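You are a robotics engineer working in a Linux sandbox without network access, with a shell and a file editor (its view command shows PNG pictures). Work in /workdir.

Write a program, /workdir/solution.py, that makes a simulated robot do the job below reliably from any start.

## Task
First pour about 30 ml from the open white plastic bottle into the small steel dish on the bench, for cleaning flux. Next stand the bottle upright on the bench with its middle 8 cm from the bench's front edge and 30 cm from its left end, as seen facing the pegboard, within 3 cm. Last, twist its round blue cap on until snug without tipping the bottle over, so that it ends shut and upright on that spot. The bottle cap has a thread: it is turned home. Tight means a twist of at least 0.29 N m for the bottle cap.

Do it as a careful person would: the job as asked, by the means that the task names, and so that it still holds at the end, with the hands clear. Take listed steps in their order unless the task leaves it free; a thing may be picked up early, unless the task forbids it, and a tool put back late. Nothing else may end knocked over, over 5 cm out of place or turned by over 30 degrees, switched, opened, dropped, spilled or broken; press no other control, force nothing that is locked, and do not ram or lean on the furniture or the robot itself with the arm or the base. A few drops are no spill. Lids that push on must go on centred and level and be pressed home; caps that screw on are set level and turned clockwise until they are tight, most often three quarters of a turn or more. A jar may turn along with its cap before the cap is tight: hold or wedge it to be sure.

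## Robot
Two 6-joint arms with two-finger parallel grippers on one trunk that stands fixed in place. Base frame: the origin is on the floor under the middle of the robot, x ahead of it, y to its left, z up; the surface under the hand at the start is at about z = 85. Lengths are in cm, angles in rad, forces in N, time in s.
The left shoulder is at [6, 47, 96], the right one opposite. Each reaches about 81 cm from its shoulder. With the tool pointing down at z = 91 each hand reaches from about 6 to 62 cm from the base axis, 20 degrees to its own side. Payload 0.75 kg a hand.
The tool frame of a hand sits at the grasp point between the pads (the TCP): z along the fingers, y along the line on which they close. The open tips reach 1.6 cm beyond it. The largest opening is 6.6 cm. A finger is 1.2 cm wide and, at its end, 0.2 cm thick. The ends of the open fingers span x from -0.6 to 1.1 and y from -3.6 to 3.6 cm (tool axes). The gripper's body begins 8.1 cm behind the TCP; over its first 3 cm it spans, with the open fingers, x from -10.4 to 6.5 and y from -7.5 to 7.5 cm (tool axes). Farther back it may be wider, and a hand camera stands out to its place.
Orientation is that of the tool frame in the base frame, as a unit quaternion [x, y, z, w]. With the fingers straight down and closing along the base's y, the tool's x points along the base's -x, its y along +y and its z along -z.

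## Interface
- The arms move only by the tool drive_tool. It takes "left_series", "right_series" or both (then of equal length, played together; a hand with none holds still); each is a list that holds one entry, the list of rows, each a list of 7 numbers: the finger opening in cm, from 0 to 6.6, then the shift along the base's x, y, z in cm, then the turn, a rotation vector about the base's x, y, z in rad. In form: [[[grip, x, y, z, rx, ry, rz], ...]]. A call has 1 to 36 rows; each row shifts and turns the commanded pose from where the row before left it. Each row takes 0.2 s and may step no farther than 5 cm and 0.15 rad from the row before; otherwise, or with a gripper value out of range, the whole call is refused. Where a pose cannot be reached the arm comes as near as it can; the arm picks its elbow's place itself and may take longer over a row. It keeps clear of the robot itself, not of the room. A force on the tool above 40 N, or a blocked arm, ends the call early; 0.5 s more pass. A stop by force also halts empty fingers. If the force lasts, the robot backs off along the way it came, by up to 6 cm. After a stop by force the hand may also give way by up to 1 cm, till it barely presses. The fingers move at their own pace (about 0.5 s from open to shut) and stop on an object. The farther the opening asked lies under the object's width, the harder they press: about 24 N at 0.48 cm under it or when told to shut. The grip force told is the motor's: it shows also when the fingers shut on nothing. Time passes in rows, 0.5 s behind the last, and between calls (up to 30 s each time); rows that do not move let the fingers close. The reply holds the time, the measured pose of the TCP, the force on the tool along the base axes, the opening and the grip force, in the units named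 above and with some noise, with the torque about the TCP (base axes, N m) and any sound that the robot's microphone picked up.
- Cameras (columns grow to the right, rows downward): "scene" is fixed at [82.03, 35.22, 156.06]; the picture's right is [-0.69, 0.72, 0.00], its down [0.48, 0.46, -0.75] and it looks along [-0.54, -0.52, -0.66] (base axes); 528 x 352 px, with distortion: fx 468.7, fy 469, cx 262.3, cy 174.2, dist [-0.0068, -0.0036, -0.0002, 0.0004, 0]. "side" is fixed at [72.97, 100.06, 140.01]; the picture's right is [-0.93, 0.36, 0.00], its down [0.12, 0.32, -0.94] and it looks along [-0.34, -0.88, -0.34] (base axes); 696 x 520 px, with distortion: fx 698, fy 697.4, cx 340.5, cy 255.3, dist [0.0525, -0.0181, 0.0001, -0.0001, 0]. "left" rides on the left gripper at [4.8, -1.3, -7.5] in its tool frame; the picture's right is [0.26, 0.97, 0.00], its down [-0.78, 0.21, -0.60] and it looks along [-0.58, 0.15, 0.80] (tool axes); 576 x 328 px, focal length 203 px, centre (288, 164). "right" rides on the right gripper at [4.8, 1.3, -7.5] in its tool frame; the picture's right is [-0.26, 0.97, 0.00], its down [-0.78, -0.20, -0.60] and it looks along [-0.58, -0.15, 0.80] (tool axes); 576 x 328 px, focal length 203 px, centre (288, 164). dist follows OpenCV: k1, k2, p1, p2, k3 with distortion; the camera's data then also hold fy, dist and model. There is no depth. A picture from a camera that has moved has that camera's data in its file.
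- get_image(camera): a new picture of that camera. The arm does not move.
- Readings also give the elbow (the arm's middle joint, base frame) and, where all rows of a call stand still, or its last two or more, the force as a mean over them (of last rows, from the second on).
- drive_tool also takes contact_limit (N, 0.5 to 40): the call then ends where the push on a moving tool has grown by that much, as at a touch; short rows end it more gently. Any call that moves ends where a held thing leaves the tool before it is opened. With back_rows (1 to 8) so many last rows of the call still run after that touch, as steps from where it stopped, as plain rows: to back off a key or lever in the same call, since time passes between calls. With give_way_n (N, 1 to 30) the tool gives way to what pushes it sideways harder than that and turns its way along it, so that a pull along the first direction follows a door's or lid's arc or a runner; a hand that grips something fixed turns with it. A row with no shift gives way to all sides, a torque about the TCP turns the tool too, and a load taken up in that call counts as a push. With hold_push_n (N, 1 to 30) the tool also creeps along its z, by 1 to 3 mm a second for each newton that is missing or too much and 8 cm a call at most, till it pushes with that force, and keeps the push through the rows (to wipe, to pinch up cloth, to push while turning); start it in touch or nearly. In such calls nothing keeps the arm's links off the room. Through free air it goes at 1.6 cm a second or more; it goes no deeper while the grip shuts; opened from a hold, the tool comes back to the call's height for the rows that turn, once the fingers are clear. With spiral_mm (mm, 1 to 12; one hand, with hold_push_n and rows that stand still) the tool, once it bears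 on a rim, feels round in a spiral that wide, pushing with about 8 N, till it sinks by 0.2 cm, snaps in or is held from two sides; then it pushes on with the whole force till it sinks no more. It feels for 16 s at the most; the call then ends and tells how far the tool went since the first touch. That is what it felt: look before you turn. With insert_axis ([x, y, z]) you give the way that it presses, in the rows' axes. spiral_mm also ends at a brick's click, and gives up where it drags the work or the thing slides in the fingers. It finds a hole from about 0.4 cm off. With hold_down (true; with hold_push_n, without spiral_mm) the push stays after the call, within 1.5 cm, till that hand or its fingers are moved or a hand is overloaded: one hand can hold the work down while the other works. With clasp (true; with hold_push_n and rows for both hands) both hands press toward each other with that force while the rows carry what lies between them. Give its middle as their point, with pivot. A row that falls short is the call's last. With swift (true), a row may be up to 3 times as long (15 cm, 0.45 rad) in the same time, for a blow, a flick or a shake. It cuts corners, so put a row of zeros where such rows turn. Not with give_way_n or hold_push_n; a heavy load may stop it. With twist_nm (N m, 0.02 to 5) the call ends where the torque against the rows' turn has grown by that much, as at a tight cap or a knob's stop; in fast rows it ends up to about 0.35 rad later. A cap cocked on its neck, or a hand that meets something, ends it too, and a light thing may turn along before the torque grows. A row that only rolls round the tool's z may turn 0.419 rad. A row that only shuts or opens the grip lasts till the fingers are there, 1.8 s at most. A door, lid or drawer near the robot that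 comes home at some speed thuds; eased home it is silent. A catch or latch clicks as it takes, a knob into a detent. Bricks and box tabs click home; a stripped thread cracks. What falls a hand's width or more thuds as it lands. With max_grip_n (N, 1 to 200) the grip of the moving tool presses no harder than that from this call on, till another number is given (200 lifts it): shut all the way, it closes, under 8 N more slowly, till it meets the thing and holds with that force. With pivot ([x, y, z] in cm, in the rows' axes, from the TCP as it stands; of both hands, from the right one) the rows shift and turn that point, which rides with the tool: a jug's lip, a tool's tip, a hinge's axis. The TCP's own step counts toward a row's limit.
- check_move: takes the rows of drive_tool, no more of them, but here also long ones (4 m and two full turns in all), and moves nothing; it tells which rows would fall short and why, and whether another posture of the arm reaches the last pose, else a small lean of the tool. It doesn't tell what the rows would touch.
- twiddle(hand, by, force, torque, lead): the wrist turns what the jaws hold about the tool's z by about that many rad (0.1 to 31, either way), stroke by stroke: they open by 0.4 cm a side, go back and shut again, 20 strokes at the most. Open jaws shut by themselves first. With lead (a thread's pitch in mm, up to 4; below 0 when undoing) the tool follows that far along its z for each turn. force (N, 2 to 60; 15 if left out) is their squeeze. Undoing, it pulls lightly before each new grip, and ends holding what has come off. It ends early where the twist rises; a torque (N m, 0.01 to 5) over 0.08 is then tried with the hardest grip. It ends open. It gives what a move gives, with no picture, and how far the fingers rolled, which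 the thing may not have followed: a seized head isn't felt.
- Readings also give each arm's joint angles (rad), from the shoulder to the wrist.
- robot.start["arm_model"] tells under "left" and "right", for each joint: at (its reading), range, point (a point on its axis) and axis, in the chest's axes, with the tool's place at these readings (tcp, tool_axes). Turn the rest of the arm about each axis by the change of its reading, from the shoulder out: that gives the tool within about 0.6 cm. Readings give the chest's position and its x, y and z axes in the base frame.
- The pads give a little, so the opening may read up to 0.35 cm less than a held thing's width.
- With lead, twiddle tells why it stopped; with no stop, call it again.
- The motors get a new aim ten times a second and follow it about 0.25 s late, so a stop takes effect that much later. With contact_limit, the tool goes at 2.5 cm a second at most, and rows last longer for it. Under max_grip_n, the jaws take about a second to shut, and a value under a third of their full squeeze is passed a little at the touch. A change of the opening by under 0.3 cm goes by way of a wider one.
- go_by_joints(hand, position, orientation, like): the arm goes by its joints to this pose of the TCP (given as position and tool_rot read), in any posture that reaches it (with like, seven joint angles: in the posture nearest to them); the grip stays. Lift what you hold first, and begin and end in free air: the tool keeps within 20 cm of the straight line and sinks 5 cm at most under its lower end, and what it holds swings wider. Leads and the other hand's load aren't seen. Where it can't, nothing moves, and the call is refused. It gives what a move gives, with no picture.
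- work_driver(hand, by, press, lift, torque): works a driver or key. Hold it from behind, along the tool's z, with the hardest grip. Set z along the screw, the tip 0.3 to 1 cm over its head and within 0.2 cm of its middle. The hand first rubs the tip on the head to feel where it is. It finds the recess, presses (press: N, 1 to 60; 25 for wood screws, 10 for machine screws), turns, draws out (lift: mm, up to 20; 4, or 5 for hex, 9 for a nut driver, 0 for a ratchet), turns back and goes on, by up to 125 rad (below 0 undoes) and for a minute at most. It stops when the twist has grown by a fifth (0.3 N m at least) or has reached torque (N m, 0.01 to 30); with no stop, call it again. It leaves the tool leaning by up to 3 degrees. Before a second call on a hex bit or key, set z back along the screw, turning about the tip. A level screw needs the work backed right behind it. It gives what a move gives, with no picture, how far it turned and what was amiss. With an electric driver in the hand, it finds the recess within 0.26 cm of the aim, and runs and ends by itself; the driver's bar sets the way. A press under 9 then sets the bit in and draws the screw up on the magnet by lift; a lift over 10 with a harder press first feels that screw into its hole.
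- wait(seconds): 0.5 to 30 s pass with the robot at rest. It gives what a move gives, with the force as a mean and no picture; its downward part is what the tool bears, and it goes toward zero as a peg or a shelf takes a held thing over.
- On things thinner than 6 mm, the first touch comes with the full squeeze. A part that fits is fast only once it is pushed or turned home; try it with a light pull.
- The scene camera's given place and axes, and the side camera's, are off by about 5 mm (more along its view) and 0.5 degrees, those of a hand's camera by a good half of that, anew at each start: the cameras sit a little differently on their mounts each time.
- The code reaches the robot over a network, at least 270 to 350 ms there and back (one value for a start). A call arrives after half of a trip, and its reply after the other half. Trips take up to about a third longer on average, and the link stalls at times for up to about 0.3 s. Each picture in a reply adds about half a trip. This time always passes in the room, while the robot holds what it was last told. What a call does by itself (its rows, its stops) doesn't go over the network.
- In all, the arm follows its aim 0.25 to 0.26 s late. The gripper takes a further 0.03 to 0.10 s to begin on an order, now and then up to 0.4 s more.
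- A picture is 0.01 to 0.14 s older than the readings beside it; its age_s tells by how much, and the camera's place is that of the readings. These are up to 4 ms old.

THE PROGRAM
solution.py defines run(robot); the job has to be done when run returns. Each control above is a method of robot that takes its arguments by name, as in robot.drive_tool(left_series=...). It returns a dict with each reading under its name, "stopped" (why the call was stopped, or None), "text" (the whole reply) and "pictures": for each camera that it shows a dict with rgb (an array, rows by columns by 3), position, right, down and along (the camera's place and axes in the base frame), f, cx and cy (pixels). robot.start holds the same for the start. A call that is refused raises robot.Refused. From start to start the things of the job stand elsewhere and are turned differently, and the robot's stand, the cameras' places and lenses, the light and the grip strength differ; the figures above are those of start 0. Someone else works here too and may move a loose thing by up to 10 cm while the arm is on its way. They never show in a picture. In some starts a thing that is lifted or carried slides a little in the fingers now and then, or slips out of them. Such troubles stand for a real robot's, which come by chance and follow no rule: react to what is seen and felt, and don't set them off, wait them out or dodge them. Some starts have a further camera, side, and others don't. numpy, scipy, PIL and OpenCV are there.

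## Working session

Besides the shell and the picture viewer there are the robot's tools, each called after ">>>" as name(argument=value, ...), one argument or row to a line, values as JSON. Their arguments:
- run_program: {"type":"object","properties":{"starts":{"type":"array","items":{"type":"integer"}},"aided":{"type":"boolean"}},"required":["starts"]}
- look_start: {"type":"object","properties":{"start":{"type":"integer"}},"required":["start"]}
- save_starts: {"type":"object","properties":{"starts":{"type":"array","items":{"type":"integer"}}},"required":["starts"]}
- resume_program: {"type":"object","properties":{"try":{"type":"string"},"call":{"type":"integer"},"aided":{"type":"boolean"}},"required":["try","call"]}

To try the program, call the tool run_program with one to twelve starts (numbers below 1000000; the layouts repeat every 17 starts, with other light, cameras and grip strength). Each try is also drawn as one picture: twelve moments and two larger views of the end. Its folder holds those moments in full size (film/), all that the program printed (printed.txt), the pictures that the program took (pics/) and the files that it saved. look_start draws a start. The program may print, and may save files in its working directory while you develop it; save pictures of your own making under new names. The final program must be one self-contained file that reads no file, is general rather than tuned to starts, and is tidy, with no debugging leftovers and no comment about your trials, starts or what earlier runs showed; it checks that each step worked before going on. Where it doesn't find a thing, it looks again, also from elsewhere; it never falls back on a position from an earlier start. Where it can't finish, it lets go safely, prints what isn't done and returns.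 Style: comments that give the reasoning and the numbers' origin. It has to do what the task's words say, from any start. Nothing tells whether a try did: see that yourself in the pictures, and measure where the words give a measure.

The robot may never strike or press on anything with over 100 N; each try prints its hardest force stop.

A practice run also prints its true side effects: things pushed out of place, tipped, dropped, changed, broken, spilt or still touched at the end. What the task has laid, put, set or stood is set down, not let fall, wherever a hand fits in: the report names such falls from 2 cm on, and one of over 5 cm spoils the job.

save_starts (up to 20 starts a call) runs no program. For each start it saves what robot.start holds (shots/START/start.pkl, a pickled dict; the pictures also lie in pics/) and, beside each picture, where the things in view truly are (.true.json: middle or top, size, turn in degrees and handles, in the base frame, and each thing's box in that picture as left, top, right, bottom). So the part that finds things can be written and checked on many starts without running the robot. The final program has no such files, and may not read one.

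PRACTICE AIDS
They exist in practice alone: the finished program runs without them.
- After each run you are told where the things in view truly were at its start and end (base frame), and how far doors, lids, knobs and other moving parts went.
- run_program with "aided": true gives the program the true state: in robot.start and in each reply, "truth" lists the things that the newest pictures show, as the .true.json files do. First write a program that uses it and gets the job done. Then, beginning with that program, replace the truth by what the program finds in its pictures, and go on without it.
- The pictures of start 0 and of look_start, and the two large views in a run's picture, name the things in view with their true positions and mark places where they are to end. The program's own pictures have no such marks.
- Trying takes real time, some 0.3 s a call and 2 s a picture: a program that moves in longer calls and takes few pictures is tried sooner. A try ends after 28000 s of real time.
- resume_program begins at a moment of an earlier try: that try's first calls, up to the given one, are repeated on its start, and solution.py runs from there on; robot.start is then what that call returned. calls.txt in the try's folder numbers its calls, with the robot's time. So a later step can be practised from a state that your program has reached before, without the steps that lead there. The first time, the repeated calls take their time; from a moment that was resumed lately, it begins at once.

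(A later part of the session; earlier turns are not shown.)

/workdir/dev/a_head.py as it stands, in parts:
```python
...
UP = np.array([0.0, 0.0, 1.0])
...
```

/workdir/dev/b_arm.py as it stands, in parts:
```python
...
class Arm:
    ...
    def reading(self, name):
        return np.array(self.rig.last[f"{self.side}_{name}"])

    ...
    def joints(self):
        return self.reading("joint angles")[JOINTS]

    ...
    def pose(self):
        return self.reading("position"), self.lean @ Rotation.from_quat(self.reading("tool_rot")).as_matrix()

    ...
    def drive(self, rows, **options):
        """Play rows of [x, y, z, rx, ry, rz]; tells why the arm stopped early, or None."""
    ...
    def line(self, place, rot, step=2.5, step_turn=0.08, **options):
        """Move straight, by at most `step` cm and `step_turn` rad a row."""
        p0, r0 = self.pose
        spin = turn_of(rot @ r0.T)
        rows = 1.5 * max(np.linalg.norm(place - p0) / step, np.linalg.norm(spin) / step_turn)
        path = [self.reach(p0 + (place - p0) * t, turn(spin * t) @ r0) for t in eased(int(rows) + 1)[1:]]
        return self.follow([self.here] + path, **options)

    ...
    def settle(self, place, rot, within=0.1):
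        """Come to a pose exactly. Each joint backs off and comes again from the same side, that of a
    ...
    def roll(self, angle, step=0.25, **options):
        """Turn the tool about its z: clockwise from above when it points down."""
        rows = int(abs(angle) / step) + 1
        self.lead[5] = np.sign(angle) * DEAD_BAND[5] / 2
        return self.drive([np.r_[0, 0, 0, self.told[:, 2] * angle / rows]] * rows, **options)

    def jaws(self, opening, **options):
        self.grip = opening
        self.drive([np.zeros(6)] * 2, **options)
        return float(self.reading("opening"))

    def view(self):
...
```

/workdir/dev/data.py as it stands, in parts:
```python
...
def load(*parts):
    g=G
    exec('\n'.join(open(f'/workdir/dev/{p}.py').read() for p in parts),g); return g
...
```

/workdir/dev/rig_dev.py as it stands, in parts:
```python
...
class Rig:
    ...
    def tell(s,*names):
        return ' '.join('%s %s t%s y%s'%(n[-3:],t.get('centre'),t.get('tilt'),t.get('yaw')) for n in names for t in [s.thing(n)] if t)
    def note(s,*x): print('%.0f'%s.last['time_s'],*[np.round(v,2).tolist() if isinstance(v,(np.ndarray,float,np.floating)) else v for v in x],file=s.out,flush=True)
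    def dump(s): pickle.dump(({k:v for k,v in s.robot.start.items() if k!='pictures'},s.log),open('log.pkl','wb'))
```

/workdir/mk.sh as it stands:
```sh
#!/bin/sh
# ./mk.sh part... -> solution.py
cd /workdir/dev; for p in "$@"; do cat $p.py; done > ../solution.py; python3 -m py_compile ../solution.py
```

```bash
cd /workdir; cat dev/e1.py; cat tab.py; cat dev/mont.py; for r in 010_start0 010_start3 010_start6; do echo == $r; cat runs/$r/notes.txt | cut -c1-230 | grep -v settle; done
```

```text
def run(robot):
    g=Rig(robot); B='alcohol bottle'
    b=np.array(g.thing(B)['centre']); d=np.array(g.thing('steel dish')['centre'])
    p=np.array([25,-30,110.]); g.joint('right',p,aim(g.az('right',p),np.pi/2))
    phi=np.radians(25); az=g.az('left',b); a=np.array([np.cos(az),np.sin(az),0]); R=aim(az,phi)
    G=np.array([b[0],b[1],91.3])
    g.joint('left',G-a*10+UP*12,R); g.say('hi','left'); g.pic('left','hi')
    g.line('left',G-a*8+UP*1,R); g.settle('left',G-a*8+UP,R); g.say('pre','left'); g.pic('left','pre'); g.pic('side','pre')
    g.line('left',G-a*4,R); g.settle('left',G-a*4,R); g.say('pre2','left'); g.pic('left','pre2')
    g.line('left',G,R,v=1); g.settle('left',G,R); g.say('at','left',B); g.pic('left','at')
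    g.jaws('left',0); g.say('shut','left',B); g.pic('left','shut'); g.pic('side','shut')
    g.line('left',G+UP*5,R); g.say('lift','left',B); g.pic('left','lift')
    az=g.az('left',d); a=np.array([np.cos(az),np.sin(az),0])
    def pose(t,h):
        ax=UP*np.cos(t)+a*np.sin(t); lip=ax*6.5+1.1*(a*np.cos(t)-UP*np.sin(t))
        return np.array([d[0],d[1],85+h])-a*1-lip,aim(az,phi+t)
    g.joint('left',*pose(np.radians(20),16),v=1.5,w=.05); g.say('over','left',B)
    g.joint('left',*pose(np.radians(45),9),v=1.5,w=.05); g.say('45','left',B)
    # the right camera looks on from 20 cm
    ar=g.az('right',d); v=np.array([np.cos(ar),np.sin(ar),0])
    g.joint('right',np.array([d[0],d[1],101.])-v*17,aim(ar,np.radians(70))); g.say('view','right')
    g.pic('right','45'); g.pic('left','45'); g.pic('side','45')
    for t in range(50,101,5):
        g.line('left',*pose(np.radians(t),7.5 if t<60 else 6.5),w=.03); g.r=robot.wait(seconds=2); g.say(str(t),'left',B,'steel dish'); g.pic('right',str(t))
        if t%10==0: g.pic('left',str(t)); g.pic('side',str(t))
    print(g.r['text'])
    g.line('left',*pose(np.radians(55),9)); g.pic('right','end'); g.pic('scene','end'); g.say('end','left',B,'steel dish')
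import pickle, json, glob, sys, numpy as np
for s in map(int,sys.argv[1:]):
    d=pickle.load(open(f'shots/{s}/start.pkl','rb'))
    T={}
    for f in glob.glob(f'shots/{s}/pics/*.true.json'):
        for t in json.load(open(f))['things']:
            T.setdefault(t['name'],t)
    g=lambda n:(T[n].get('centre',T[n].get('top')),T[n]['size'],T[n]['yaw']) if n in T else None
    print(s,list(d['pictures']),'L',d['left_position'],'R',d['right_position'],'chest',d['chest position'])
    for n in ['alcohol bottle','steel dish','bottle cap','bench left end','flux brush']: print('    ',n,g(n))
    print('    scene',d['pictures']['scene']['position'],d['pictures']['scene']['along'],d['pictures']['scene']['f'],d['pictures']['scene']['rgb'].shape, 'side', d['pictures'].get('side',{}).get('position'))
import sys,pickle,cv2,numpy as np,glob,os
def mont(files,cols,scale=1,out='/tmp/a.png',crop=None):
    ims=[]
    for f in files:
        im=pickle.load(open(f,'rb'))['pic']['rgb'][:,:,::-1] if f.endswith('pkl') else cv2.imread(f)
        if crop: im=im[crop[1]:crop[3],crop[0]:crop[2]]
        im=cv2.resize(im,None,fx=scale,fy=scale,interpolation=cv2.INTER_CUBIC if scale>=1 else cv2.INTER_AREA)
        cv2.putText(im,os.path.basename(f)[:-4],(4,14),0,.45,(0,255,255),1); ims.append(im)
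    tile(ims,cols,out)
def tile(ims,cols,out='/tmp/a.png'):
    H=max(i.shape[0] for i in ims); W=max(i.shape[1] for i in ims)
    ims=[np.pad(i,((0,H-i.shape[0]),(0,W-i.shape[1]),(0,0))) for i in ims]
    while len(ims)%cols: ims.append(ims[0]*0)
    cv2.imwrite(out,np.vstack([np.hstack(ims[i:i+cols]) for i in range(0,len(ims),cols)]))
if __name__=='__main__':
    a=sys.argv[1:]; crop=None
    if a[2].startswith('crop='): crop=list(map(int,a[2][5:].split(','))); a.pop(2)
    mont(a[2:],int(a[0]),float(a[1]),crop=crop,out=os.environ.get('OUT','/tmp/a.png'))
== 010_start0
== 010_start3
== 010_start6
```

View /workdir/start0/pics/000_scene.png

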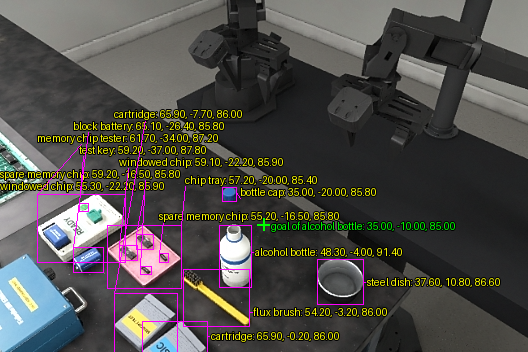

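```bash
cd /workdir && for r in 010_start0 010_start3; do echo == $r; cat runs/$r/printed.txt | cut -c1-200 | grep -v settle; ls runs/$r; done; cat runs/011_start0/notes.txt | cut -c1-220
```

```text
== 010_start0
az -20.0 gap 10.308488900822699
5 hi [39.67, -0.79, 102.14] [48.5, -2.38, 84.89] [-1.59, -2.32] 0.44
9 near [41.04, 0.56, 95.03] [50.03, -2.57, 85.26] [-0.92, -2.26] 0.52 tle [48.3, -4.0, 91.4] t0 y78.0
14 near [45.69, -1.37, 92.57] [49.48, -2.96, 85.2] [0.2, -0.03] 0.5 tle [48.3, -4.0, 91.4] t0 y78.0
17 near [49.4, -3.05, 91.33] [48.99, -2.92, 85.01] [0.2, -0.48] 0.4 tle [48.3, -4.0, 91.4] t0 y78.0
20 shut [49.47, -3.15, 91.37] [5.77, 0.1, 2.66] [-0.88, -0.0, -0.47] 0.4 tle [48.4, -3.9, 91.4] t0 y78.0
az -20.0 gap 20.704272731151686
26 over [35.18, -10.25, 98.79] [5.82, 0.12, 2.6] [-0.89, -0.0, -0.46] 0.36 tle [34.2, -11.0, 99.0] t1 y78.0
35 down [35.37, -10.09, 91.4] 4 [34.3, -10.9, 91.4] 1
36 open [35.38, -10.05, 91.07] [35.23, -9.96, 84.99] tle [34.4, -11.0, 91.4] t0 y79.0
az -20.0 gap 20.556713084793053
41 hi [26.81, -7.07, 102.76] [35.19, -9.86, 84.85] [-3.9, -0.81] 0.46
46 near [27.69, -6.79, 94.2] [36.45, -9.98, 85.63] [-2.66, 0.08] 0.5 tle [34.4, -11.0, 91.4] t0 y79.0
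50 near [31.84, -8.42, 91.82] [35.13, -9.99, 85.25] [3.21, 0.71] 0.47 tle [34.4, -11.0, 91.4] t0 y79.0
53 near [35.45, -9.93, 91.01] [35.14, -9.95, 85.1] [-0.25, -0.94] 0.4 tle [34.4, -11.0, 91.4] t0 y79.0
56 shut [35.47, -9.98, 91.04] [5.73, 0.09, 1.2] [-0.97, -0.0, -0.25] 0.39 tle [34.5, -10.8, 91.4] t1 y79.0
59 hi [35.33, -9.73, 106.72] [35.0, -10.77, 97.72] [-0.78, 2.18] 0.79
67 roll [34.93, -11.21, 102.71] [35.09, -10.88, 97.67] [-1.22, 2.46] 0.68 [0.88, 0.36, 1.18, 0.02, 1.6, -1.62]
73 roll [34.87, -11.26, 103.46] [35.13, -10.69, 97.65] [-0.88, 2.45] 0.8 [0.88, 0.36, 1.16, 0.01, 1.63, 1.58]
77 roll [35.0, -11.29, 103.45] [35.0, -10.78, 97.68] [-1.12, 2.56] 0.65 [0.88, 0.36, 1.16, 0.01, 1.63, -0.01]
77 mount [-0.05, -0.09, 0.0] res [0.01, 0.01, 0.02] mouth [35.0, -10.54, 97.69] up [-1.05, 2.45] tle [34.5, -10.9, 91.4] t1 y79.0
79 hi [33.63, -21.0, 102.1] [35.54, -19.92, 86.54]
86 low [35.53, -19.95, 89.45] [35.32, -19.91, 86.32] [1.96, -1.92] 0.92 cap [35.0, -20.0, 85.8] t0 y-90.0
90 low [35.35, -19.89, 86.76] [35.26, -19.94, 86.31] [1.11, -1.98] 0.89 cap [35.0, -20.0, 85.8] t0 y-90.0
92 shut [35.33, -19.96, 86.67] [0.06, -0.15, 1.91] free [0.05, -0.09, 1.91] [0.26, -2.06] 0.78 cap [35.1, -20.1, 85.8] t0 y-89.0
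95 lifted [35.54, -19.8, 102.87] [0.02, -0.16, 2.03] free [0.08, -0.11, 1.96] [-0.28, -2.47] 0.72 cap [35.2, -19.9, 102.0] t0 y-89.0
108 over [0.03, 0.09, 2.38] [34.98, -10.65, 97.69] [-0.14, -0.4] 0.65 cap [34.6, -10.7, 101.3] t0 y-80.0 tle [34.6, -10.9, 91.4] t1 y79.0
114 over [-0.01, 0.24, 1.05] [34.98, -10.89, 97.69] [-0.08, -3.07] 0.32 cap [34.6, -10.8, 99.9] t1 y-80.0 tle [34.6, -10.9, 91.4] t1 y79.0
118 over [0.13, -0.44, 1.02] [34.9, -10.45, 97.68] [-0.76, 3.21] 0.32 cap [34.6, -11.0, 99.8] t0 y-80.0 tle [34.6, -10.9, 91.4] t1 y79.0
calls.txt
film
film.png
log.pkl
p000_left_grasp.pkl
p001_left_grasp.pkl
p002_left_grasp.pkl
p003_left_grasp.pkl
p004_left_grasp.pkl
p005_left_place.pkl
p006_left_place.pkl
p007_left_grasp.pkl
p008_left_grasp.pkl
p009_left_grasp.pkl
p010_left_grasp.pkl
p011_left_grasp.pkl
p012_right_sight.pkl
p013_right_sight.pkl
p014_right_sight.pkl
p015_right_sight.pkl
p016_right_cap.pkl
p017_right_cap.pkl
p018_right_cap.pkl
p019_right_cap.pkl
p020_right_cap.pkl
p021_right_over.pkl
p022_left_over.pkl
p023_right_over.pkl
p024_left_over.pkl
p025_right_over.pkl
p026_left_over.pkl
pics
printed.txt
solution.py
state.pkl
== 010_start3
az -20.0 gap 8.478192405374811
6 hi [28.99, 11.68, 103.07] [37.65, 8.68, 85.2] [-0.99, -1.99] 0.45
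10 near [30.21, 11.5, 94.65] [38.22, 8.57, 84.95] [-0.14, -2.1] 0.49 tle [37.6, 8.4, 91.4] t0 y119.0
14 near [34.07, 9.85, 92.19] [38.03, 8.36, 85.13] [-2.23, -0.62] 0.48 tle [37.6, 8.4, 91.4] t0 y119.0
18 near [37.57, 8.24, 91.42] [37.53, 8.39, 85.0] [1.34, -0.4] 0.39 tle [37.6, 8.4, 91.4] t0 y119.0
20 shut [37.65, 8.14, 91.48] [5.9, -0.03, 2.78] [-0.9, 0.0, -0.44] 0.18 tle [37.4, 7.8, 91.4] t0 y118.0
az -20.0 gap 23.579839151392697
26 over [30.1, -4.95, 97.92] [5.53, -0.37, 3.14] [-0.89, 0.01, -0.46] 0.37 tle [29.8, -5.3, 98.0] t2 y118.0
36 down [29.93, -4.5, 91.43] 4 [29.6, -4.8, 91.4] 1
37 open [29.95, -4.47, 91.16] [29.63, -4.93, 84.91] tle [29.7, -4.9, 91.4] t0 y118.0
az -20.0 gap 23.662491570883763
42 hi [21.04, -1.91, 102.71] [29.14, -5.42, 84.8] [2.32, 0.65] 0.47
47 near [21.68, -2.64, 94.06] [29.91, -5.04, 84.82] [2.61, 0.4] 0.47 tle [29.7, -4.9, 91.4] t0 y118.0
52 near [26.14, -3.47, 91.76] [30.39, -5.1, 85.19] [-1.62, -0.72] 0.42 tle [29.7, -4.9, 91.4] t0 y118.0
55 near [30.11, -5.25, 90.66] [29.81, -4.95, 84.95] [0.89, 0.35] 0.39 tle [29.7, -4.9, 91.4] t0 y118.0
58 shut [30.19, -5.35, 90.7] [6.08, 0.12, 0.47] [-0.98, -0.01, -0.18] 0.12 tle [29.4, -5.5, 91.4] t0 y115.0
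61 hi [29.66, -4.43, 106.81] [28.57, -6.89, 98.53] [6.0, -0.49] 0.82
69 roll [28.61, -7.3, 103.75] [29.23, -6.77, 98.4] [5.17, -0.66] 0.74 [1.04, 0.35, 1.16, 0.02, 1.64, -1.61]
76 roll [28.52, -7.4, 104.55] [28.42, -6.01, 97.82] [0.95, 0.67] 0.55 [1.04, 0.35, 1.13, 0.02, 1.67, 1.59]
80 roll [28.72, -7.31, 104.38] [28.3, -6.81, 98.57] [1.76, -2.69] 0.51 [1.05, 0.36, 1.14, 0.01, 1.66, -0.0]
80 mount [-0.56, -0.16, 0.0] res [0.06, 0.04, 0.45] mouth [29.11, -6.4, 98.27] up [3.07, 0.01] tle [29.5, -5.6, 91.4] t0 y115.0
82 hi [28.68, -16.31, 102.18] [29.03, -15.17, 87.09]
88 low [29.03, -15.21, 90.04] [29.89, -15.47, 86.94] [3.55, -1.25] 0.9 cap [30.0, -15.0, 85.8] t0 y-90.0
99 low [29.89, -15.46, 87.58] [30.0, -15.51, 86.96] [3.07, -1.75] 0.83 cap [30.0, -15.0, 85.8] t0 y-90.0
101 shut [29.88, -15.48, 87.55] [-0.04, 0.04, 2.17] free [0.02, 0.16, 2.08] [-1.04, -4.53] 0.74 cap [29.9, -14.9, 85.8] t1 y-90.0
105 lifted [30.05, -15.5, 103.16] [-0.08, 0.09, 2.24] free [0.02, 0.21, 2.11] [-1.76, -4.41] 0.74 cap [30.2, -14.8, 101.4] t1 y-92.0
114 over [-0.25, 0.02, 2.08] [29.37, -6.41, 98.53] [2.5, -2.49] 0.53 cap [29.1, -5.6, 101.0] t0 y-84.0 tle [29.5, -5.6, 91.4] t0 y115.0
127 over [0.03, 0.05, 0.81] [29.3, -6.44, 98.71] [-0.24, -2.55] 0.49 cap [29.3, -5.6, 99.9] t0 y-84.0 tle [29.5, -5.6, 91.4] t0 y115.0
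130 over [-0.06, 0.0, 1.17] [29.36, -6.38, 98.55] [1.62, -1.53] 0.49 cap [29.3, -5.6, 100.1] t0 y-84.0 tle [29.5, -5.6, 91.4] t0 y115.0
calls.txt
film
film.png
log.pkl
p000_left_grasp.pkl
p001_left_grasp.pkl
p002_left_grasp.pkl
p003_left_grasp.pkl
p004_left_grasp.pkl
p005_left_place.pkl
p006_left_place.pkl
p007_left_grasp.pkl
p008_left_grasp.pkl
p009_left_grasp.pkl
p010_left_grasp.pkl
p011_left_grasp.pkl
p012_right_sight.pkl
p013_right_sight.pkl
p014_right_sight.pkl
p015_right_sight.pkl
p016_right_cap.pkl
p017_right_cap.pkl
p018_right_cap.pkl
p019_right_cap.pkl
p020_right_cap.pkl
p021_right_over.pkl
p022_left_over.pkl
p023_right_over.pkl
p024_left_over.pkl
p025_right_over.pkl
p026_left_over.pkl
pics
printed.txt
solution.py
state.pkl
123 back [34.81, -11.17, 102.03] -2.7 F [-10.2, -13.2, -5.2] Tz -0.05 cap [34.7, -11.2, 101.1] t5 y75.0 tle [34.6, -10.9, 91.4] t1 y79.0
126 push [34.86, -11.11, 100.05] -2.7 F [5.1, 7.4, 6.3] Tz -0.03 cap [34.7, -11.2, 99.2] t5 y75.0 tle [34.6, -10.9, 91.4] t1 y79.0
129 push [34.86, -11.11, 99.57] -2.7 F [11.0, 13.3, 13.8] Tz 0.0 cap [34.7, -11.2, 98.7] t5 y75.0 tle [34.6, -10.9, 91.4] t1 y79.0
131 roll [34.55, -10.75, 99.57] -2.02 F [9.7, 16.1, 15.3] Tz 0.07 cap [34.4, -10.9, 98.7] t4 y37.0 tle [34.6, -10.9, 91.4] t1 y79.0
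132 roll [34.42, -10.56, 99.53] -1.35 F [9.3, 18.1, 17.5] Tz 0.16 cap [34.3, -10.8, 98.7] t4 y-2.0 tle [34.6, -11.0, 91.4] t1 y79.0
134 roll [34.41, -10.72, 99.52] -0.67 F [4.8, 12.0, 13.8] Tz 0.11 cap [34.2, -11.0, 98.7] t3 y-41.0 tle [34.6, -11.0, 91.4] t1 y79.0
136 roll [34.38, -10.72, 99.5] 0.01 F [-1.7, 4.2, 9.1] Tz 0.06 cap [34.1, -10.9, 98.7] t3 y-80.0 tle [34.6, -11.0, 91.4] t1 y79.0
138 roll [34.5, -10.85, 99.47] 0.68 F [2.8, 8.5, 13.5] Tz 0.09 cap [34.1, -11.0, 98.6] t2 y-118.0 tle [34.6, -11.0, 91.4] t1 y79.0
140 roll [34.37, -10.87, 99.46] 1.36 F [1.5, 6.6, 15.1] Tz 0.09 cap [34.0, -10.9, 98.7] t3 y-157.0 tle [34.6, -11.0, 91.4] t1 y79.0
142 roll [34.12, -10.56, 99.48] 2.04 F [3.1, 9.3, 16.3] Tz 0.08 cap [33.8, -10.5, 98.7] t4 y164.0 tle [34.6, -11.0, 91.4] t1 y79.0
144 roll [34.0, -10.48, 99.51] 2.72 F [-2.9, 4.9, 11.8] Tz 0.12 cap [33.8, -10.4, 98.7] t6 y125.0 tle [34.6, -11.0, 91.4] t1 y79.0
```

```bash
cd /workdir && rm -f /tmp/a.png; python3 dev/mont.py 2 1.3 runs/010_start0/p013* runs/010_start0/p021* runs/010_start0/p025* runs/010_start0/p026* runs/010_start0/p019* runs/010_start0/p009*
```

```text
(no output)
```

View /tmp/a.png

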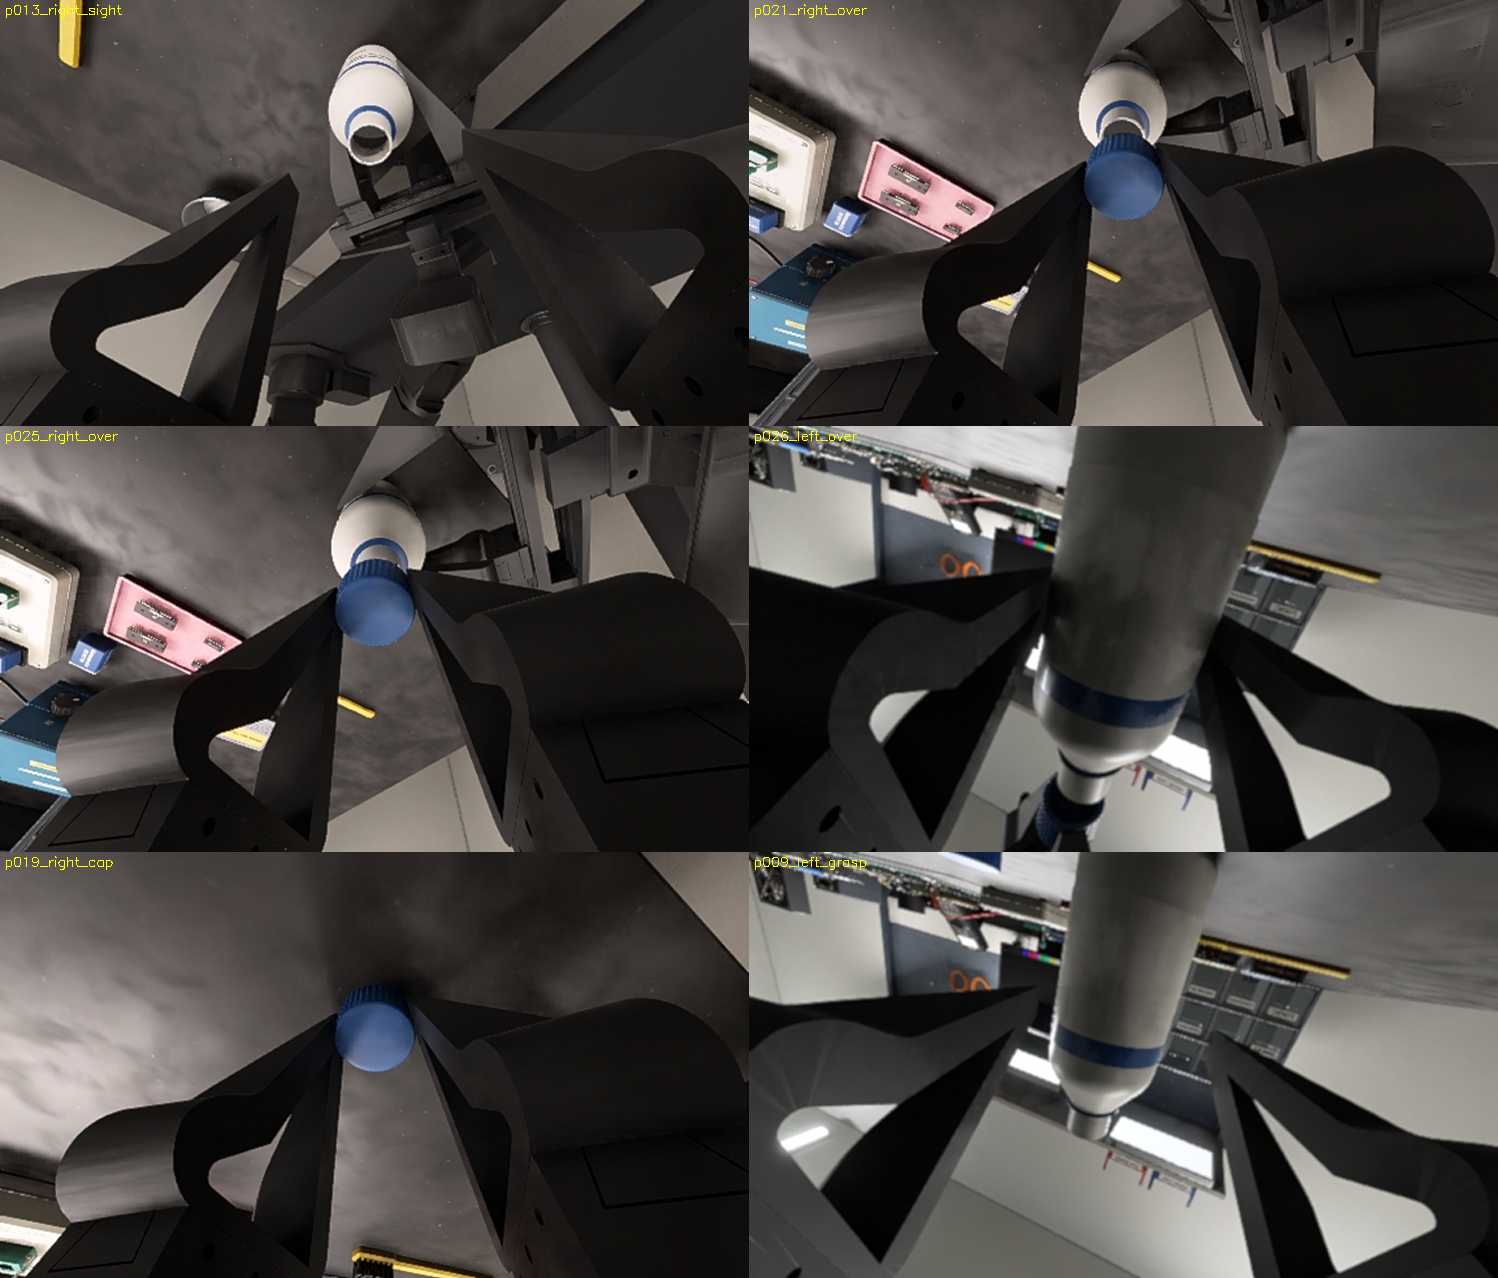

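```bash
cd /workdir && python3 -c "
import pickle,numpy as np
s=pickle.load(open('runs/010_start0/state.pkl','rb'));print(s)
d=pickle.load(open('runs/010_start0/p025_right_over.pkl','rb'))
for t in d['truth']:
    if 'bottle' in t['name']: print(t)
"; tail -8 runs/010_start0/calls.txt; sed -n 70,76p runs/010_start0/calls.txt
```

```text
{'lean': array([[ 9.99832459e-01,  3.91727462e-04,  1.83003111e-02],
       [ 3.91727462e-04,  9.99084105e-01, -4.27878252e-02],
       [-1.83003111e-02,  4.27878252e-02,  9.98916563e-01]]), 'mount': array([-0.0472751 , -0.08894706,  0.        ]), 'lead': array([-0.003 , -0.021 ,  0.0065, -0.003 , -0.006 , -0.003 ]), 'cap': (array([ 0.0184528 , -0.1631054 ,  2.03060052]), array([-4.39193569e-04, -3.53504638e-03, -9.99993655e-01]), 0.7199673597455654), 'mouth': array([ 34.9968109 , -10.538706  ,  97.69410994])}
{'name': 'alcohol bottle', 'centre': [34.6, -10.9, 91.4], 'size': [5.2, 5.2, 12.8], 'yaw': 79.0, 'tilt': 1, 'foot_top_z': [85.0, 97.9]}
{'name': 'bottle cap', 'centre': [34.6, -11.0, 99.8], 'size': [2.8, 2.8, 1.6], 'yaw': -80.0, 'tilt': 0, 'foot_top_z': [99.0, 100.7]}
67 110.5 s drive_tool
68 112.5 s drive_tool
69 114.5 s drive_tool
70 114.8 s get_image
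71 115.3 s get_image
72 117.5 s drive_tool
73 117.8 s get_image
74 118.2 s get_image
70 114.8 s get_image
71 115.3 s get_image
72 117.5 s drive_tool
73 117.8 s get_image
74 118.2 s get_image
```

```bash
cd /workdir && cat > dev/e8.py <<'E'
B,C='alcohol bottle','bottle cap'
def run(robot):
    g=Rig(robot); R=g.right; R.grip=g.left.grip=0
    R.lead=np.array([-0.003,-0.021,0.0065,-0.003,-0.006,-0.003])
    def show(tag):
        g.truth=g.last['truth']; g.note(tag,R.pose[0],'F',R.reading('wrist_force'),g.tell(C,B))
    p0,r0=R.pose
    show('start')
    for dx,dy in((0,.1),(.1,.1),(.1,.2),(0,.2),(.2,.1),(.1,0),(-.1,.1),(.2,.2)):
        R.settle(p0+[dx,dy,-.6],r0,within=.04); g.tag='hover'; R.view(); g.left.view(); show('hover %s %s'%(dx,dy))
        R.drive([np.zeros(6)]*12,hold_push_n=3); g.tag='push'; R.view(); g.left.view(); show('push')
        R.told,R.lead=R.pose[1],np.zeros(6)
        R.drive([np.r_[0,0,.8,0,0,0]]*3); show('up')
    g.dump()
E
./mk.sh a_head c_view d_shape b_arm rig_dev e8
```

```text
(no output)
```

>>> resume_program(
  try="010_start0",
  call=74,
  aided=true,
)

```text
start 0: the program ran to its end; ended at 245 s after 88 calls; force stops 0; side effects: alcohol is still touched; alcohol/cap is still touched; picture: runs/013_start0/film.png
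truly, at the start (base frame, cm): alcohol bottle middle [48.3, -4.0, 91.4], turned 78.0 degrees; steel dish middle [37.6, 10.8, 86.6], turned -155.0 degrees; bench left end top [46.0, 0.0, 85.0], turned -90.0 degrees; bottle cap middle [35.0, -20.0, 85.8], turned -90.0 degrees; spare memory chip middle [55.2, -16.5, 85.8], turned -95.0 degrees; windowed chip middle [55.3, -22.2, 85.9], turned -92.0 degrees; flux brush middle [54.2, -3.2, 86.0], turned -86.0 degrees; chip tray middle [57.2, -20.0, 85.4], turned -90.0 degrees; tester socket lever middle [58.5, -31.1, 90.1], turned to 0.0 degrees (shut 0.0, open 85.0); spare memory chip middle [59.2, -16.5, 85.8], turned -86.0 degrees; windowed chip middle [59.1, -22.2, 85.9], turned -87.0 degrees; test key middle [59.2, -37.0, 87.8], slid to -0.0 (shut 0.0, open 0.2); memory chip tester middle [61.7, -34.0, 87.2], turned -90.0 degrees; block battery middle [65.1, -26.4, 85.8], turned -6.0 degrees; cartridge middle [65.9, -7.7, 86.0], turned -85.0 degrees; cartridge middle [65.9, -0.2, 86.0], turned -93.0 degrees
truly, at the end (base frame, cm): alcohol bottle middle [34.6, -10.9, 91.4], turned 79.0 degrees; steel dish middle [37.6, 10.8, 86.6], turned -155.0 degrees; bench left end top [46.0, 0.0, 85.0], turned -90.0 degrees; bottle cap middle [34.9, -11.1, 100.2], turned -79.0 degrees; flux brush middle [54.2, -3.2, 86.0], turned -86.0 degrees; spare memory chip middle [55.2, -16.5, 85.8], turned -95.0 degrees; windowed chip middle [55.3, -22.2, 85.9], turned -92.0 degrees; chip tray middle [57.2, -20.0, 85.4], turned -90.0 degrees; spare memory chip middle [59.2, -16.5, 85.8], turned -86.0 degrees; windowed chip middle [59.1, -22.2, 85.9], turned -87.0 degrees; tester socket lever middle [58.5, -31.1, 90.1], turned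 to 0.0 degrees (shut 0.0, open 85.0); cartridge middle [65.9, -7.7, 86.0], turned -85.0 degrees; cartridge middle [65.9, -0.2, 86.0], turned -93.0 degrees; block battery middle [65.1, -26.4, 85.8], turned -6.0 degrees; memory chip tester middle [61.7, -34.0, 87.2], turned -90.0 degrees; test key middle [59.2, -37.0, 87.8], slid to -0.0 (shut 0.0, open 0.2)
truly, parts that move: tester socket lever turns from 0 (shut) to 85 (open) degrees: 0 at the start, 0 to 0 on the way, 0 at the end; test key slides from 0 (shut) to 2 (open) mm: -0 at the start, -0 to -0 on the way, -0 at the end
```

```bash
cd /workdir && cat runs/013_start0/notes.txt | cut -c1-200
```

```text
118 start [34.94, -10.77, 100.71] F [13.7, 18.9, 4.9] cap [34.6, -11.0, 99.8] t0 y-80.0 tle [34.6, -10.9, 91.4] t1 y79.0
120    settle right [0.15, 0.01, 0.01] [-0.0, -0.26, -0.1]
122    settle right [-0.05, 0.0, 0.0] [0.05, -0.11, -0.25]
124    settle right [0.0, 0.01, 0.06] [0.1, -0.2, 0.26]
124 hover 0 0.1 [34.94, -10.68, 100.05] F [11.4, 15.4, 2.0] cap [34.6, -10.9, 99.2] t1 y-80.0 tle [34.6, -10.9, 91.4] t1 y79.0
129 push [35.0, -10.78, 99.5] F [10.4, 14.5, 9.8] cap [34.7, -11.0, 98.6] t1 y-80.0 tle [34.6, -10.9, 91.4] t1 y79.0
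131 up [34.93, -10.98, 101.27] F [-6.2, -8.6, -8.6] cap [34.6, -11.2, 100.4] t0 y-81.0 tle [34.5, -10.9, 91.4] t1 y79.0
134    settle right [-0.29, -0.18, -0.2] [-0.2, 0.67, 0.09]
136    settle right [0.01, -0.01, -0.02] [-0.0, 0.0, 0.1]
136 hover 0.1 0.1 [35.03, -10.66, 100.13] F [14.7, 17.7, 4.4] cap [34.7, -10.9, 99.3] t0 y-80.0 tle [34.6, -10.9, 91.4] t1 y79.0
140 push [35.06, -10.74, 99.51] F [8.7, 13.5, 9.1] cap [34.8, -11.0, 98.6] t1 y-80.0 tle [34.6, -10.9, 91.4] t1 y79.0
142 up [34.92, -10.93, 101.14] F [-5.3, -7.6, -8.6] cap [34.7, -11.1, 100.3] t0 y-80.0 tle [34.6, -10.9, 91.4] t1 y79.0
146    settle right [-0.25, -0.16, -0.27] [-0.56, 0.36, -0.27]
148    settle right [0.05, -0.04, 0.04] [0.05, 0.16, 0.15]
150    settle right [-0.01, 0.0, -0.11] [0.16, -0.06, -0.25]
152    settle right [0.01, 0.02, 0.13] [-0.26, -0.25, 0.26]
154    settle right [0.07, -0.01, -0.11] [0.1, 0.05, -0.1]
154 hover 0.1 0.2 [34.97, -10.56, 100.22] F [12.8, 18.4, 4.3] cap [34.7, -10.8, 99.4] t0 y-80.0 tle [34.6, -10.9, 91.4] t1 y79.0
158 push [35.1, -10.63, 99.51] F [10.4, 14.3, 9.9] cap [34.8, -10.8, 98.6] t1 y-80.0 tle [34.6, -10.9, 91.4] t1 y79.0
160 up [35.02, -10.83, 101.15] F [-5.7, -6.5, -8.4] cap [34.7, -11.0, 100.3] t0 y-80.0 tle [34.6, -10.9, 91.4] t1 y79.0
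163    settle right [-0.11, -0.01, -0.12] [-0.01, 0.01, 0.41]
165    settle right [-0.03, -0.01, -0.05] [0.0, -0.01, -0.26]
167    settle right [0.07, 0.03, 0.01] [-0.05, 0.1, -0.36]
169    settle right [-0.12, 0.07, -0.05] [-0.0, 0.01, 0.36]
171    settle right [0.0, -0.01, 0.09] [0.0, -0.01, -0.26]
171 hover 0 0.2 [34.94, -10.56, 100.02] F [14.7, 18.5, 5.7] cap [34.7, -10.8, 99.2] t0 y-80.0 tle [34.6, -10.9, 91.4] t1 y79.0
175 push [34.93, -10.64, 98.54] F [9.8, 16.1, 10.9] cap [34.7, -10.8, 97.7] t1 y-80.0 tle [34.6, -10.9, 91.4] t1 y79.0
178 up [34.92, -10.78, 100.16] F [-7.0, -7.0, -7.7] cap [34.6, -11.0, 99.3] t1 y-80.0 tle [34.5, -10.9, 91.7] t2 y79.0
180    settle right [-0.21, -0.02, -0.49] [-0.15, 0.57, 0.24]
182    settle right [0.01, 0.0, -0.09] [0.05, -0.1, 0.11]
184    settle right [-0.08, -0.07, 0.0] [0.0, 0.26, -0.01]
186    settle right [0.02, 0.02, 0.04] [-0.1, -0.05, -0.0]
186 hover 0.2 0.1 [35.12, -10.69, 100.07] F [12.4, 15.9, 2.0] cap [34.8, -10.9, 99.2] t1 y-80.0 tle [34.5, -10.9, 91.4] t2 y79.0
190 push [35.15, -10.73, 99.53] F [10.4, 14.4, 10.5] cap [34.9, -10.9, 98.7] t0 y-80.0 tle [34.5, -10.9, 91.4] t2 y79.0
192 up [35.06, -10.89, 101.19] F [-5.6, -7.5, -7.7] cap [34.8, -11.1, 100.3] t1 y-80.0 tle [34.5, -10.9, 91.4] t1 y79.0
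195    settle right [-0.12, 0.01, -0.19] [0.05, -0.1, 0.26]
197    settle right [-0.06, 0.04, 0.01] [0.0, -0.01, -0.26]
199    settle right [0.06, -0.01, 0.03] [0.15, 0.21, 0.25]
201    settle right [-0.05, 0.05, -0.03] [-0.21, -0.1, -0.1]
203    settle right [0.08, -0.03, 0.0] [0.21, 0.09, -0.26]
203 hover 0.1 0 [34.96, -10.74, 100.11] F [14.2, 19.7, 5.3] cap [34.7, -11.0, 99.3] t2 y-79.0 tle [34.5, -10.9, 91.4] t1 y79.0
208 push [35.0, -10.79, 99.51] F [11.2, 15.6, 9.9] cap [34.7, -11.0, 98.6] t0 y-79.0 tle [34.6, -10.9, 91.4] t1 y79.0
210 up [34.94, -10.96, 101.34] F [-7.3, -7.6, -8.8] cap [34.7, -11.2, 100.4] t1 y-79.0 tle [34.5, -10.9, 91.4] t1 y79.0
213    settle right [-0.07, -0.07, -0.06] [0.05, -0.1, 0.26]
215    settle right [-0.01, 0.08, 0.02] [0.0, -0.01, -0.26]
217    settle right [-0.04, 0.05, -0.01] [0.05, -0.1, 0.26]
219    settle right [0.05, -0.09, 0.01] [0.01, 0.25, -0.36]
221    settle right [-0.02, 0.05, -0.06] [0.05, 0.16, 0.15]
221 hover -0.1 0.1 [34.86, -10.72, 100.17] F [12.7, 18.8, 4.1] cap [34.6, -10.9, 99.3] t1 y-80.0 tle [34.6, -10.9, 91.4] t1 y79.0
225 push [34.86, -10.76, 99.46] F [10.5, 15.3, 11.1] cap [34.6, -10.9, 98.6] t0 y-80.0 tle [34.6, -10.9, 91.4] t1 y79.0
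227 up [34.82, -10.97, 101.24] F [-6.3, -8.4, -8.6] cap [34.5, -11.2, 100.4] t1 y-80.0 tle [34.5, -10.9, 91.4] t1 y79.0
230    settle right [-0.2, -0.16, -0.08] [-0.3, 0.36, -0.27]
232    settle right [0.06, 0.04, -0.16] [-0.0, 0.0, 0.15]
234    settle right [0.01, -0.07, 0.11] [-0.0, 0.0, 0.1]
236    settle right [0.05, -0.04, -0.03] [0.15, -0.05, 0.11]
238    settle right [-0.07, 0.0, 0.04] [-0.05, 0.1, -0.0]
238 hover 0.2 0.2 [35.21, -10.57, 100.07] F [10.5, 14.8, 1.3] cap [34.9, -10.8, 99.2] t1 y-79.0 tle [34.6, -10.9, 91.4] t1 y79.0
243 push [35.22, -10.67, 99.5] F [9.5, 14.2, 10.4] cap [35.0, -10.9, 98.6] t0 y-79.0 tle [34.6, -10.9, 91.4] t1 y79.0
245 up [35.17, -10.87, 101.09] F [-4.6, -6.4, -9.2] cap [34.9, -11.1, 100.2] t1 y-79.0 tle [34.6, -10.9, 91.4] t1 y79.0
```

```bash
cd /workdir && cat > dev/e8.py <<'E'
B,C='alcohol bottle','bottle cap'
def run(robot):
    g=Rig(robot); R=g.right; R.grip=g.left.grip=0
    R.lead=np.array([-0.003,-0.021,0.0065,-0.003,-0.006,-0.003])
    def show(tag):
        g.truth=g.last['truth']; g.note(tag,R.pose[0],'F',R.reading('wrist_force'),g.tell(C,B))
    p0,r0=R.pose; p0=p0+[0,.13,0]
    show('start')
    for dx,dy,sp in((.1,-.1,3),(-.15,0,3),(0,.15,3),(0,-.2,3),(.2,.1,4),(-.2,-.2,4),(.3,0,5),(0,.3,5)):
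        R.settle(p0+[dx,dy,-.6],r0,within=.08); show('hover %s %s %s'%(dx,dy,sp))
        R.drive([np.zeros(6)]*8,hold_push_n=4,spiral_mm=sp); g.tag='push'; R.view(); g.left.view(); show('push'); g.note(g.last['text'][:400] if dx==.1 else '')
        R.told,R.lead=R.pose[1],np.zeros(6)
        p,r=R.pose
        R.line(p+UP*2.2,r,step=.4); show('up')
    g.dump()
E
./mk.sh a_head c_view d_shape b_arm rig_dev e8
```

```text
(no output)
```

>>> resume_program(
  try="010_start0",
  call=74,
  aided=true,
)

```text
start 0: the program ran to its end; ended at 304 s after 56 calls; force stops 0; side effects: alcohol is still touched; alcohol/cap is still touched; picture: runs/014_start0/film.png
truly, at the start (base frame, cm): alcohol bottle middle [48.3, -4.0, 91.4], turned 78.0 degrees; steel dish middle [37.6, 10.8, 86.6], turned -155.0 degrees; bench left end top [46.0, 0.0, 85.0], turned -90.0 degrees; bottle cap middle [35.0, -20.0, 85.8], turned -90.0 degrees; spare memory chip middle [55.2, -16.5, 85.8], turned -95.0 degrees; windowed chip middle [55.3, -22.2, 85.9], turned -92.0 degrees; flux brush middle [54.2, -3.2, 86.0], turned -86.0 degrees; chip tray middle [57.2, -20.0, 85.4], turned -90.0 degrees; tester socket lever middle [58.5, -31.1, 90.1], turned to 0.0 degrees (shut 0.0, open 85.0); spare memory chip middle [59.2, -16.5, 85.8], turned -86.0 degrees; windowed chip middle [59.1, -22.2, 85.9], turned -87.0 degrees; test key middle [59.2, -37.0, 87.8], slid to -0.0 (shut 0.0, open 0.2); memory chip tester middle [61.7, -34.0, 87.2], turned -90.0 degrees; block battery middle [65.1, -26.4, 85.8], turned -6.0 degrees; cartridge middle [65.9, -7.7, 86.0], turned -85.0 degrees; cartridge middle [65.9, -0.2, 86.0], turned -93.0 degrees
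truly, at the end (base frame, cm): alcohol bottle middle [34.8, -10.6, 91.5], turned 82.0 degrees; steel dish middle [37.6, 10.8, 86.6], turned -155.0 degrees; bench left end top [46.0, 0.0, 85.0], turned -90.0 degrees; bottle cap middle [33.7, -11.3, 100.5], turned -78.0 degrees; flux brush middle [54.2, -3.2, 86.0], turned -86.0 degrees; spare memory chip middle [55.2, -16.5, 85.8], turned -95.0 degrees; windowed chip middle [55.3, -22.2, 85.9], turned -92.0 degrees; chip tray middle [57.2, -20.0, 85.4], turned -90.0 degrees; spare memory chip middle [59.2, -16.5, 85.8], turned -86.0 degrees; windowed chip middle [59.1, -22.2, 85.9], turned -87.0 degrees; tester socket lever middle [58.5, -31.1, 90.1], turned to 0.0 degrees (shut 0.0, open 85.0); cartridge middle [65.9, -7.7, 86.0], turned -85.0 degrees; cartridge middle [65.9, -0.2, 86.0], turned -93.0 degrees; block battery middle [65.1, -26.4, 85.8], turned -6.0 degrees; memory chip tester middle [61.7, -34.0, 87.2], turned -90.0 degrees; test key middle [59.2, -37.0, 87.8], slid to -0.0 (shut 0.0, open 0.2)
truly, parts that move: tester socket lever turns from 0 (shut) to 85 (open) degrees: 0 at the start, 0 to 0 on the way, 0 at the end; test key slides from 0 (shut) to 2 (open) mm: -0 at the start, -0 to -0 on the way, -0 at the end
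```

```bash
cd /workdir && cat runs/014_start0/notes.txt | grep -v settle | cut -c1-330
```

```text
118 start [34.94, -10.77, 100.71] F [13.7, 18.9, 4.9] cap [34.6, -11.0, 99.8] t0 y-80.0 tle [34.6, -10.9, 91.4] t1 y79.0
122 hover 0.1 -0.1 3 [35.06, -10.77, 100.12] F [12.9, 17.6, 3.3] cap [34.8, -11.0, 99.3] t0 y-80.0 tle [34.6, -10.9, 91.4] t1 y79.0
136   ! drive_tool stopped in row 8 (right hand): it sank and bears again, or is held from two sides; the commanded pose is now the measured one {'the right tool went since the first touch': [-0.12, 0.43, -0.94]}
136 push [35.0, -10.42, 98.59] F [3.8, 4.6, 5.1] cap [34.7, -10.6, 97.7] t2 y-80.0 tle [34.7, -10.8, 91.4] t2 y79.0
136 time_s: 136.1
left_position: [35.67, -10.06, 91.01]
left_tool_rot: [0.144, 0.777, -0.096, 0.606]
left_wrist_force: [0.4, 2.5, 0.3]
left_mean force: [0.9, -3.38, 2.63]
left_wrist_torque: [0.07, 0.21, -0.28]
left_opening: 4.95
left_finger_force: 24.4
left_joint angles: [1.349, 0.838, 0.0, 1.283, -1.642, 0.963, 2.044]
left_elbow: [11.85, 21.32, 111.46]
right_position: [35.0, -10.42, 98.59]
right_tool
140 up [34.95, -10.42, 100.71] F [-3.0, -3.7, -8.7] cap [34.7, -10.6, 99.8] t2 y-80.0 tle [34.6, -10.8, 91.5] t2 y79.0
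148 hover -0.15 0 3 [34.81, -10.67, 100.18] F [15.1, 18.4, 5.1] cap [34.5, -10.9, 99.3] t3 y-80.0 tle [34.6, -10.8, 91.5] t2 y79.0
157   ! drive_tool stopped in row 8 (right hand): it sank and bears again, or is held from two sides; the commanded pose is now the measured one {'the right tool went since the first touch': [0.27, 0.43, -0.95]}
157 push [35.15, -10.27, 98.59] F [4.3, 4.8, 4.6] cap [34.9, -10.5, 97.7] t2 y-80.0 tle [34.8, -10.7, 91.5] t2 y80.0
157 
161 up [35.12, -10.29, 100.72] F [-1.1, -2.3, -9.2] cap [34.8, -10.5, 99.9] t3 y-80.0 tle [34.7, -10.7, 91.5] t2 y79.0
165 hover 0 0.15 3 [34.96, -10.53, 100.18] F [13.4, 19.0, 4.7] cap [34.7, -10.7, 99.3] t5 y-79.0 tle [34.7, -10.7, 91.5] t2 y79.0
175   ! drive_tool stopped in row 8 (right hand): it sank and bears again, or is held from two sides; the commanded pose is now the measured one {'the right tool went since the first touch': [0.25, 0.38, -0.97]}
175 push [35.22, -10.17, 98.58] F [3.8, 4.9, 5.1] cap [35.0, -10.4, 97.7] t3 y-80.0 tle [34.8, -10.6, 91.5] t3 y80.0
175 
179 up [35.17, -10.18, 100.76] F [-2.7, -3.7, -8.3] cap [34.9, -10.4, 99.9] t3 y-80.0 tle [34.7, -10.7, 91.5] t3 y80.0
183 hover 0 -0.2 3 [34.93, -10.82, 100.06] F [12.0, 16.2, 2.8] cap [34.7, -11.0, 99.2] t5 y-79.0 tle [34.8, -10.7, 91.5] t3 y80.0
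201   ! drive_tool None {'the right tool went since the first touch': [-0.29, 0.15, -0.06]}
201 push [34.72, -10.76, 99.54] F [-0.5, -5.7, 5.9] cap [34.5, -10.9, 98.7] t2 y-80.0 tle [34.8, -10.6, 91.5] t2 y80.0
201 
205 up [34.09, -10.6, 101.27] F [-5.6, -10.3, -9.3] cap [33.8, -10.8, 100.4] t3 y-78.0 tle [34.8, -10.6, 91.5] t2 y80.0
210 hover 0.2 0.1 4 [35.16, -10.59, 100.2] F [14.2, 19.2, 5.4] cap [34.9, -10.8, 99.4] t4 y-78.0 tle [34.8, -10.6, 91.5] t2 y80.0
220   ! drive_tool stopped in row 8 (right hand): it sank and bears again, or is held from two sides; the commanded pose is now the measured one {'the right tool went since the first touch': [0.18, 0.49, -0.96]}
220 push [35.38, -10.1, 98.58] F [3.8, 5.3, 5.0] cap [35.1, -10.3, 97.7] t3 y-79.0 tle [34.9, -10.6, 91.5] t3 y81.0
220 
223 up [35.34, -10.13, 100.59] F [-1.8, -2.3, -9.7] cap [35.1, -10.3, 99.7] t3 y-78.0 tle [34.9, -10.6, 91.5] t3 y81.0
228 hover -0.2 -0.2 4 [34.7, -10.81, 100.13] F [13.5, 18.0, 3.7] cap [34.4, -11.0, 99.3] t5 y-78.0 tle [34.9, -10.6, 91.5] t3 y81.0
244   ! drive_tool None {'the right tool went since the first touch': [0.57, -0.9, -0.05]}
244 push [35.27, -11.77, 99.52] F [-2.7, 0.4, 3.9] cap [35.0, -11.9, 98.7] t2 y-78.0 tle [35.1, -10.6, 91.5] t3 y81.0
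244 
248 up [35.46, -12.38, 101.26] F [-4.2, -5.3, -9.0] cap [35.2, -12.6, 100.4] t3 y-78.0 tle [35.1, -10.6, 91.5] t3 y81.0
253 hover 0.3 0 5 [35.26, -10.59, 100.07] F [10.2, 13.1, 0.8] cap [35.0, -10.8, 99.2] t5 y-78.0 tle [35.0, -10.6, 91.5] t3 y81.0
268   ! drive_tool stopped in row 8 (right hand): it sank and bears again, or is held from two sides; the commanded pose is now the measured one {'the right tool went since the first touch': [-0.06, 0.59, -1.0]}
268 push [35.32, -9.99, 98.57] F [3.3, 4.5, 4.6] cap [35.1, -10.2, 97.7] t3 y-78.0 tle [35.0, -10.5, 91.5] t3 y82.0
268 
272 up [35.29, -10.02, 100.73] F [-1.5, -3.3, -9.1] cap [35.0, -10.2, 99.9] t3 y-78.0 tle [34.9, -10.5, 91.5] t3 y82.0
282 hover 0 0.3 5 [34.82, -10.33, 100.14] F [10.8, 15.1, 2.3] cap [34.5, -10.6, 99.3] t5 y-78.0 tle [34.9, -10.5, 91.5] t3 y82.0
301   ! drive_tool None {'the right tool went since the first touch': [-0.35, -0.79, -0.07]}
301 push [34.52, -11.19, 99.5] F [1.8, -1.9, 4.4] cap [34.2, -11.4, 98.7] t3 y-78.0 tle [34.8, -10.6, 91.4] t1 y82.0
301 
304 up [33.95, -11.07, 101.32] F [-2.8, -3.6, -7.8] cap [33.7, -11.3, 100.5] t3 y-78.0 tle [34.8, -10.6, 91.5] t2 y82.0
```

```bash
cd /workdir
cat > dev/e8.py <<'E'
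B,C='alcohol bottle','bottle cap'
def run(robot):
    g=Rig(robot); R=g.right; L=g.left; R.grip=g.left.grip=0
    R.lead=np.array([-0.003,-0.021,0.0065,-0.003,-0.006,-0.003])
    def show(tag):
        g.truth=g.last['truth']; g.note(tag,R.pose[0],R.joints[5],'F',R.reading('wrist_force'),'Tz',R.reading('wrist_torque')[2],L.pose[0],g.tell(C,B))
    p0,r0=R.pose; p0=p0+[0,.2,0]
    show('start')
    R.settle(p0+[0,0,-.6],r0,within=.08); show('hover')
    R.drive([np.zeros(6)]*8,hold_push_n=4,spiral_mm=2); g.tag='push'; R.view(); g.left.view(); show('push')
    for i in range(5):
        st=R.roll(.55,hold_push_n=4,twist_nm=.45); show('roll')
        if st: break
    g.tag='turned'; R.view(); L.view()
    for k in range(2):
        R.jaws(4.0); show('open'); R.view()
        R.roll(-5.4,step=.4); show('back'); R.view()
        R.jaws(0); show('shut')
        for i in range(10):
            st=R.roll(.54,hold_push_n=4,twist_nm=.45); show('roll')
            if st: break
        if st: break
    g.tag='end'; R.view(); L.view(); R.jaws(5); show('open'); R.view(); L.view()
    g.dump()
E
./mk.sh a_head c_view d_shape b_arm rig_dev e8
```

```text
(no output)
```

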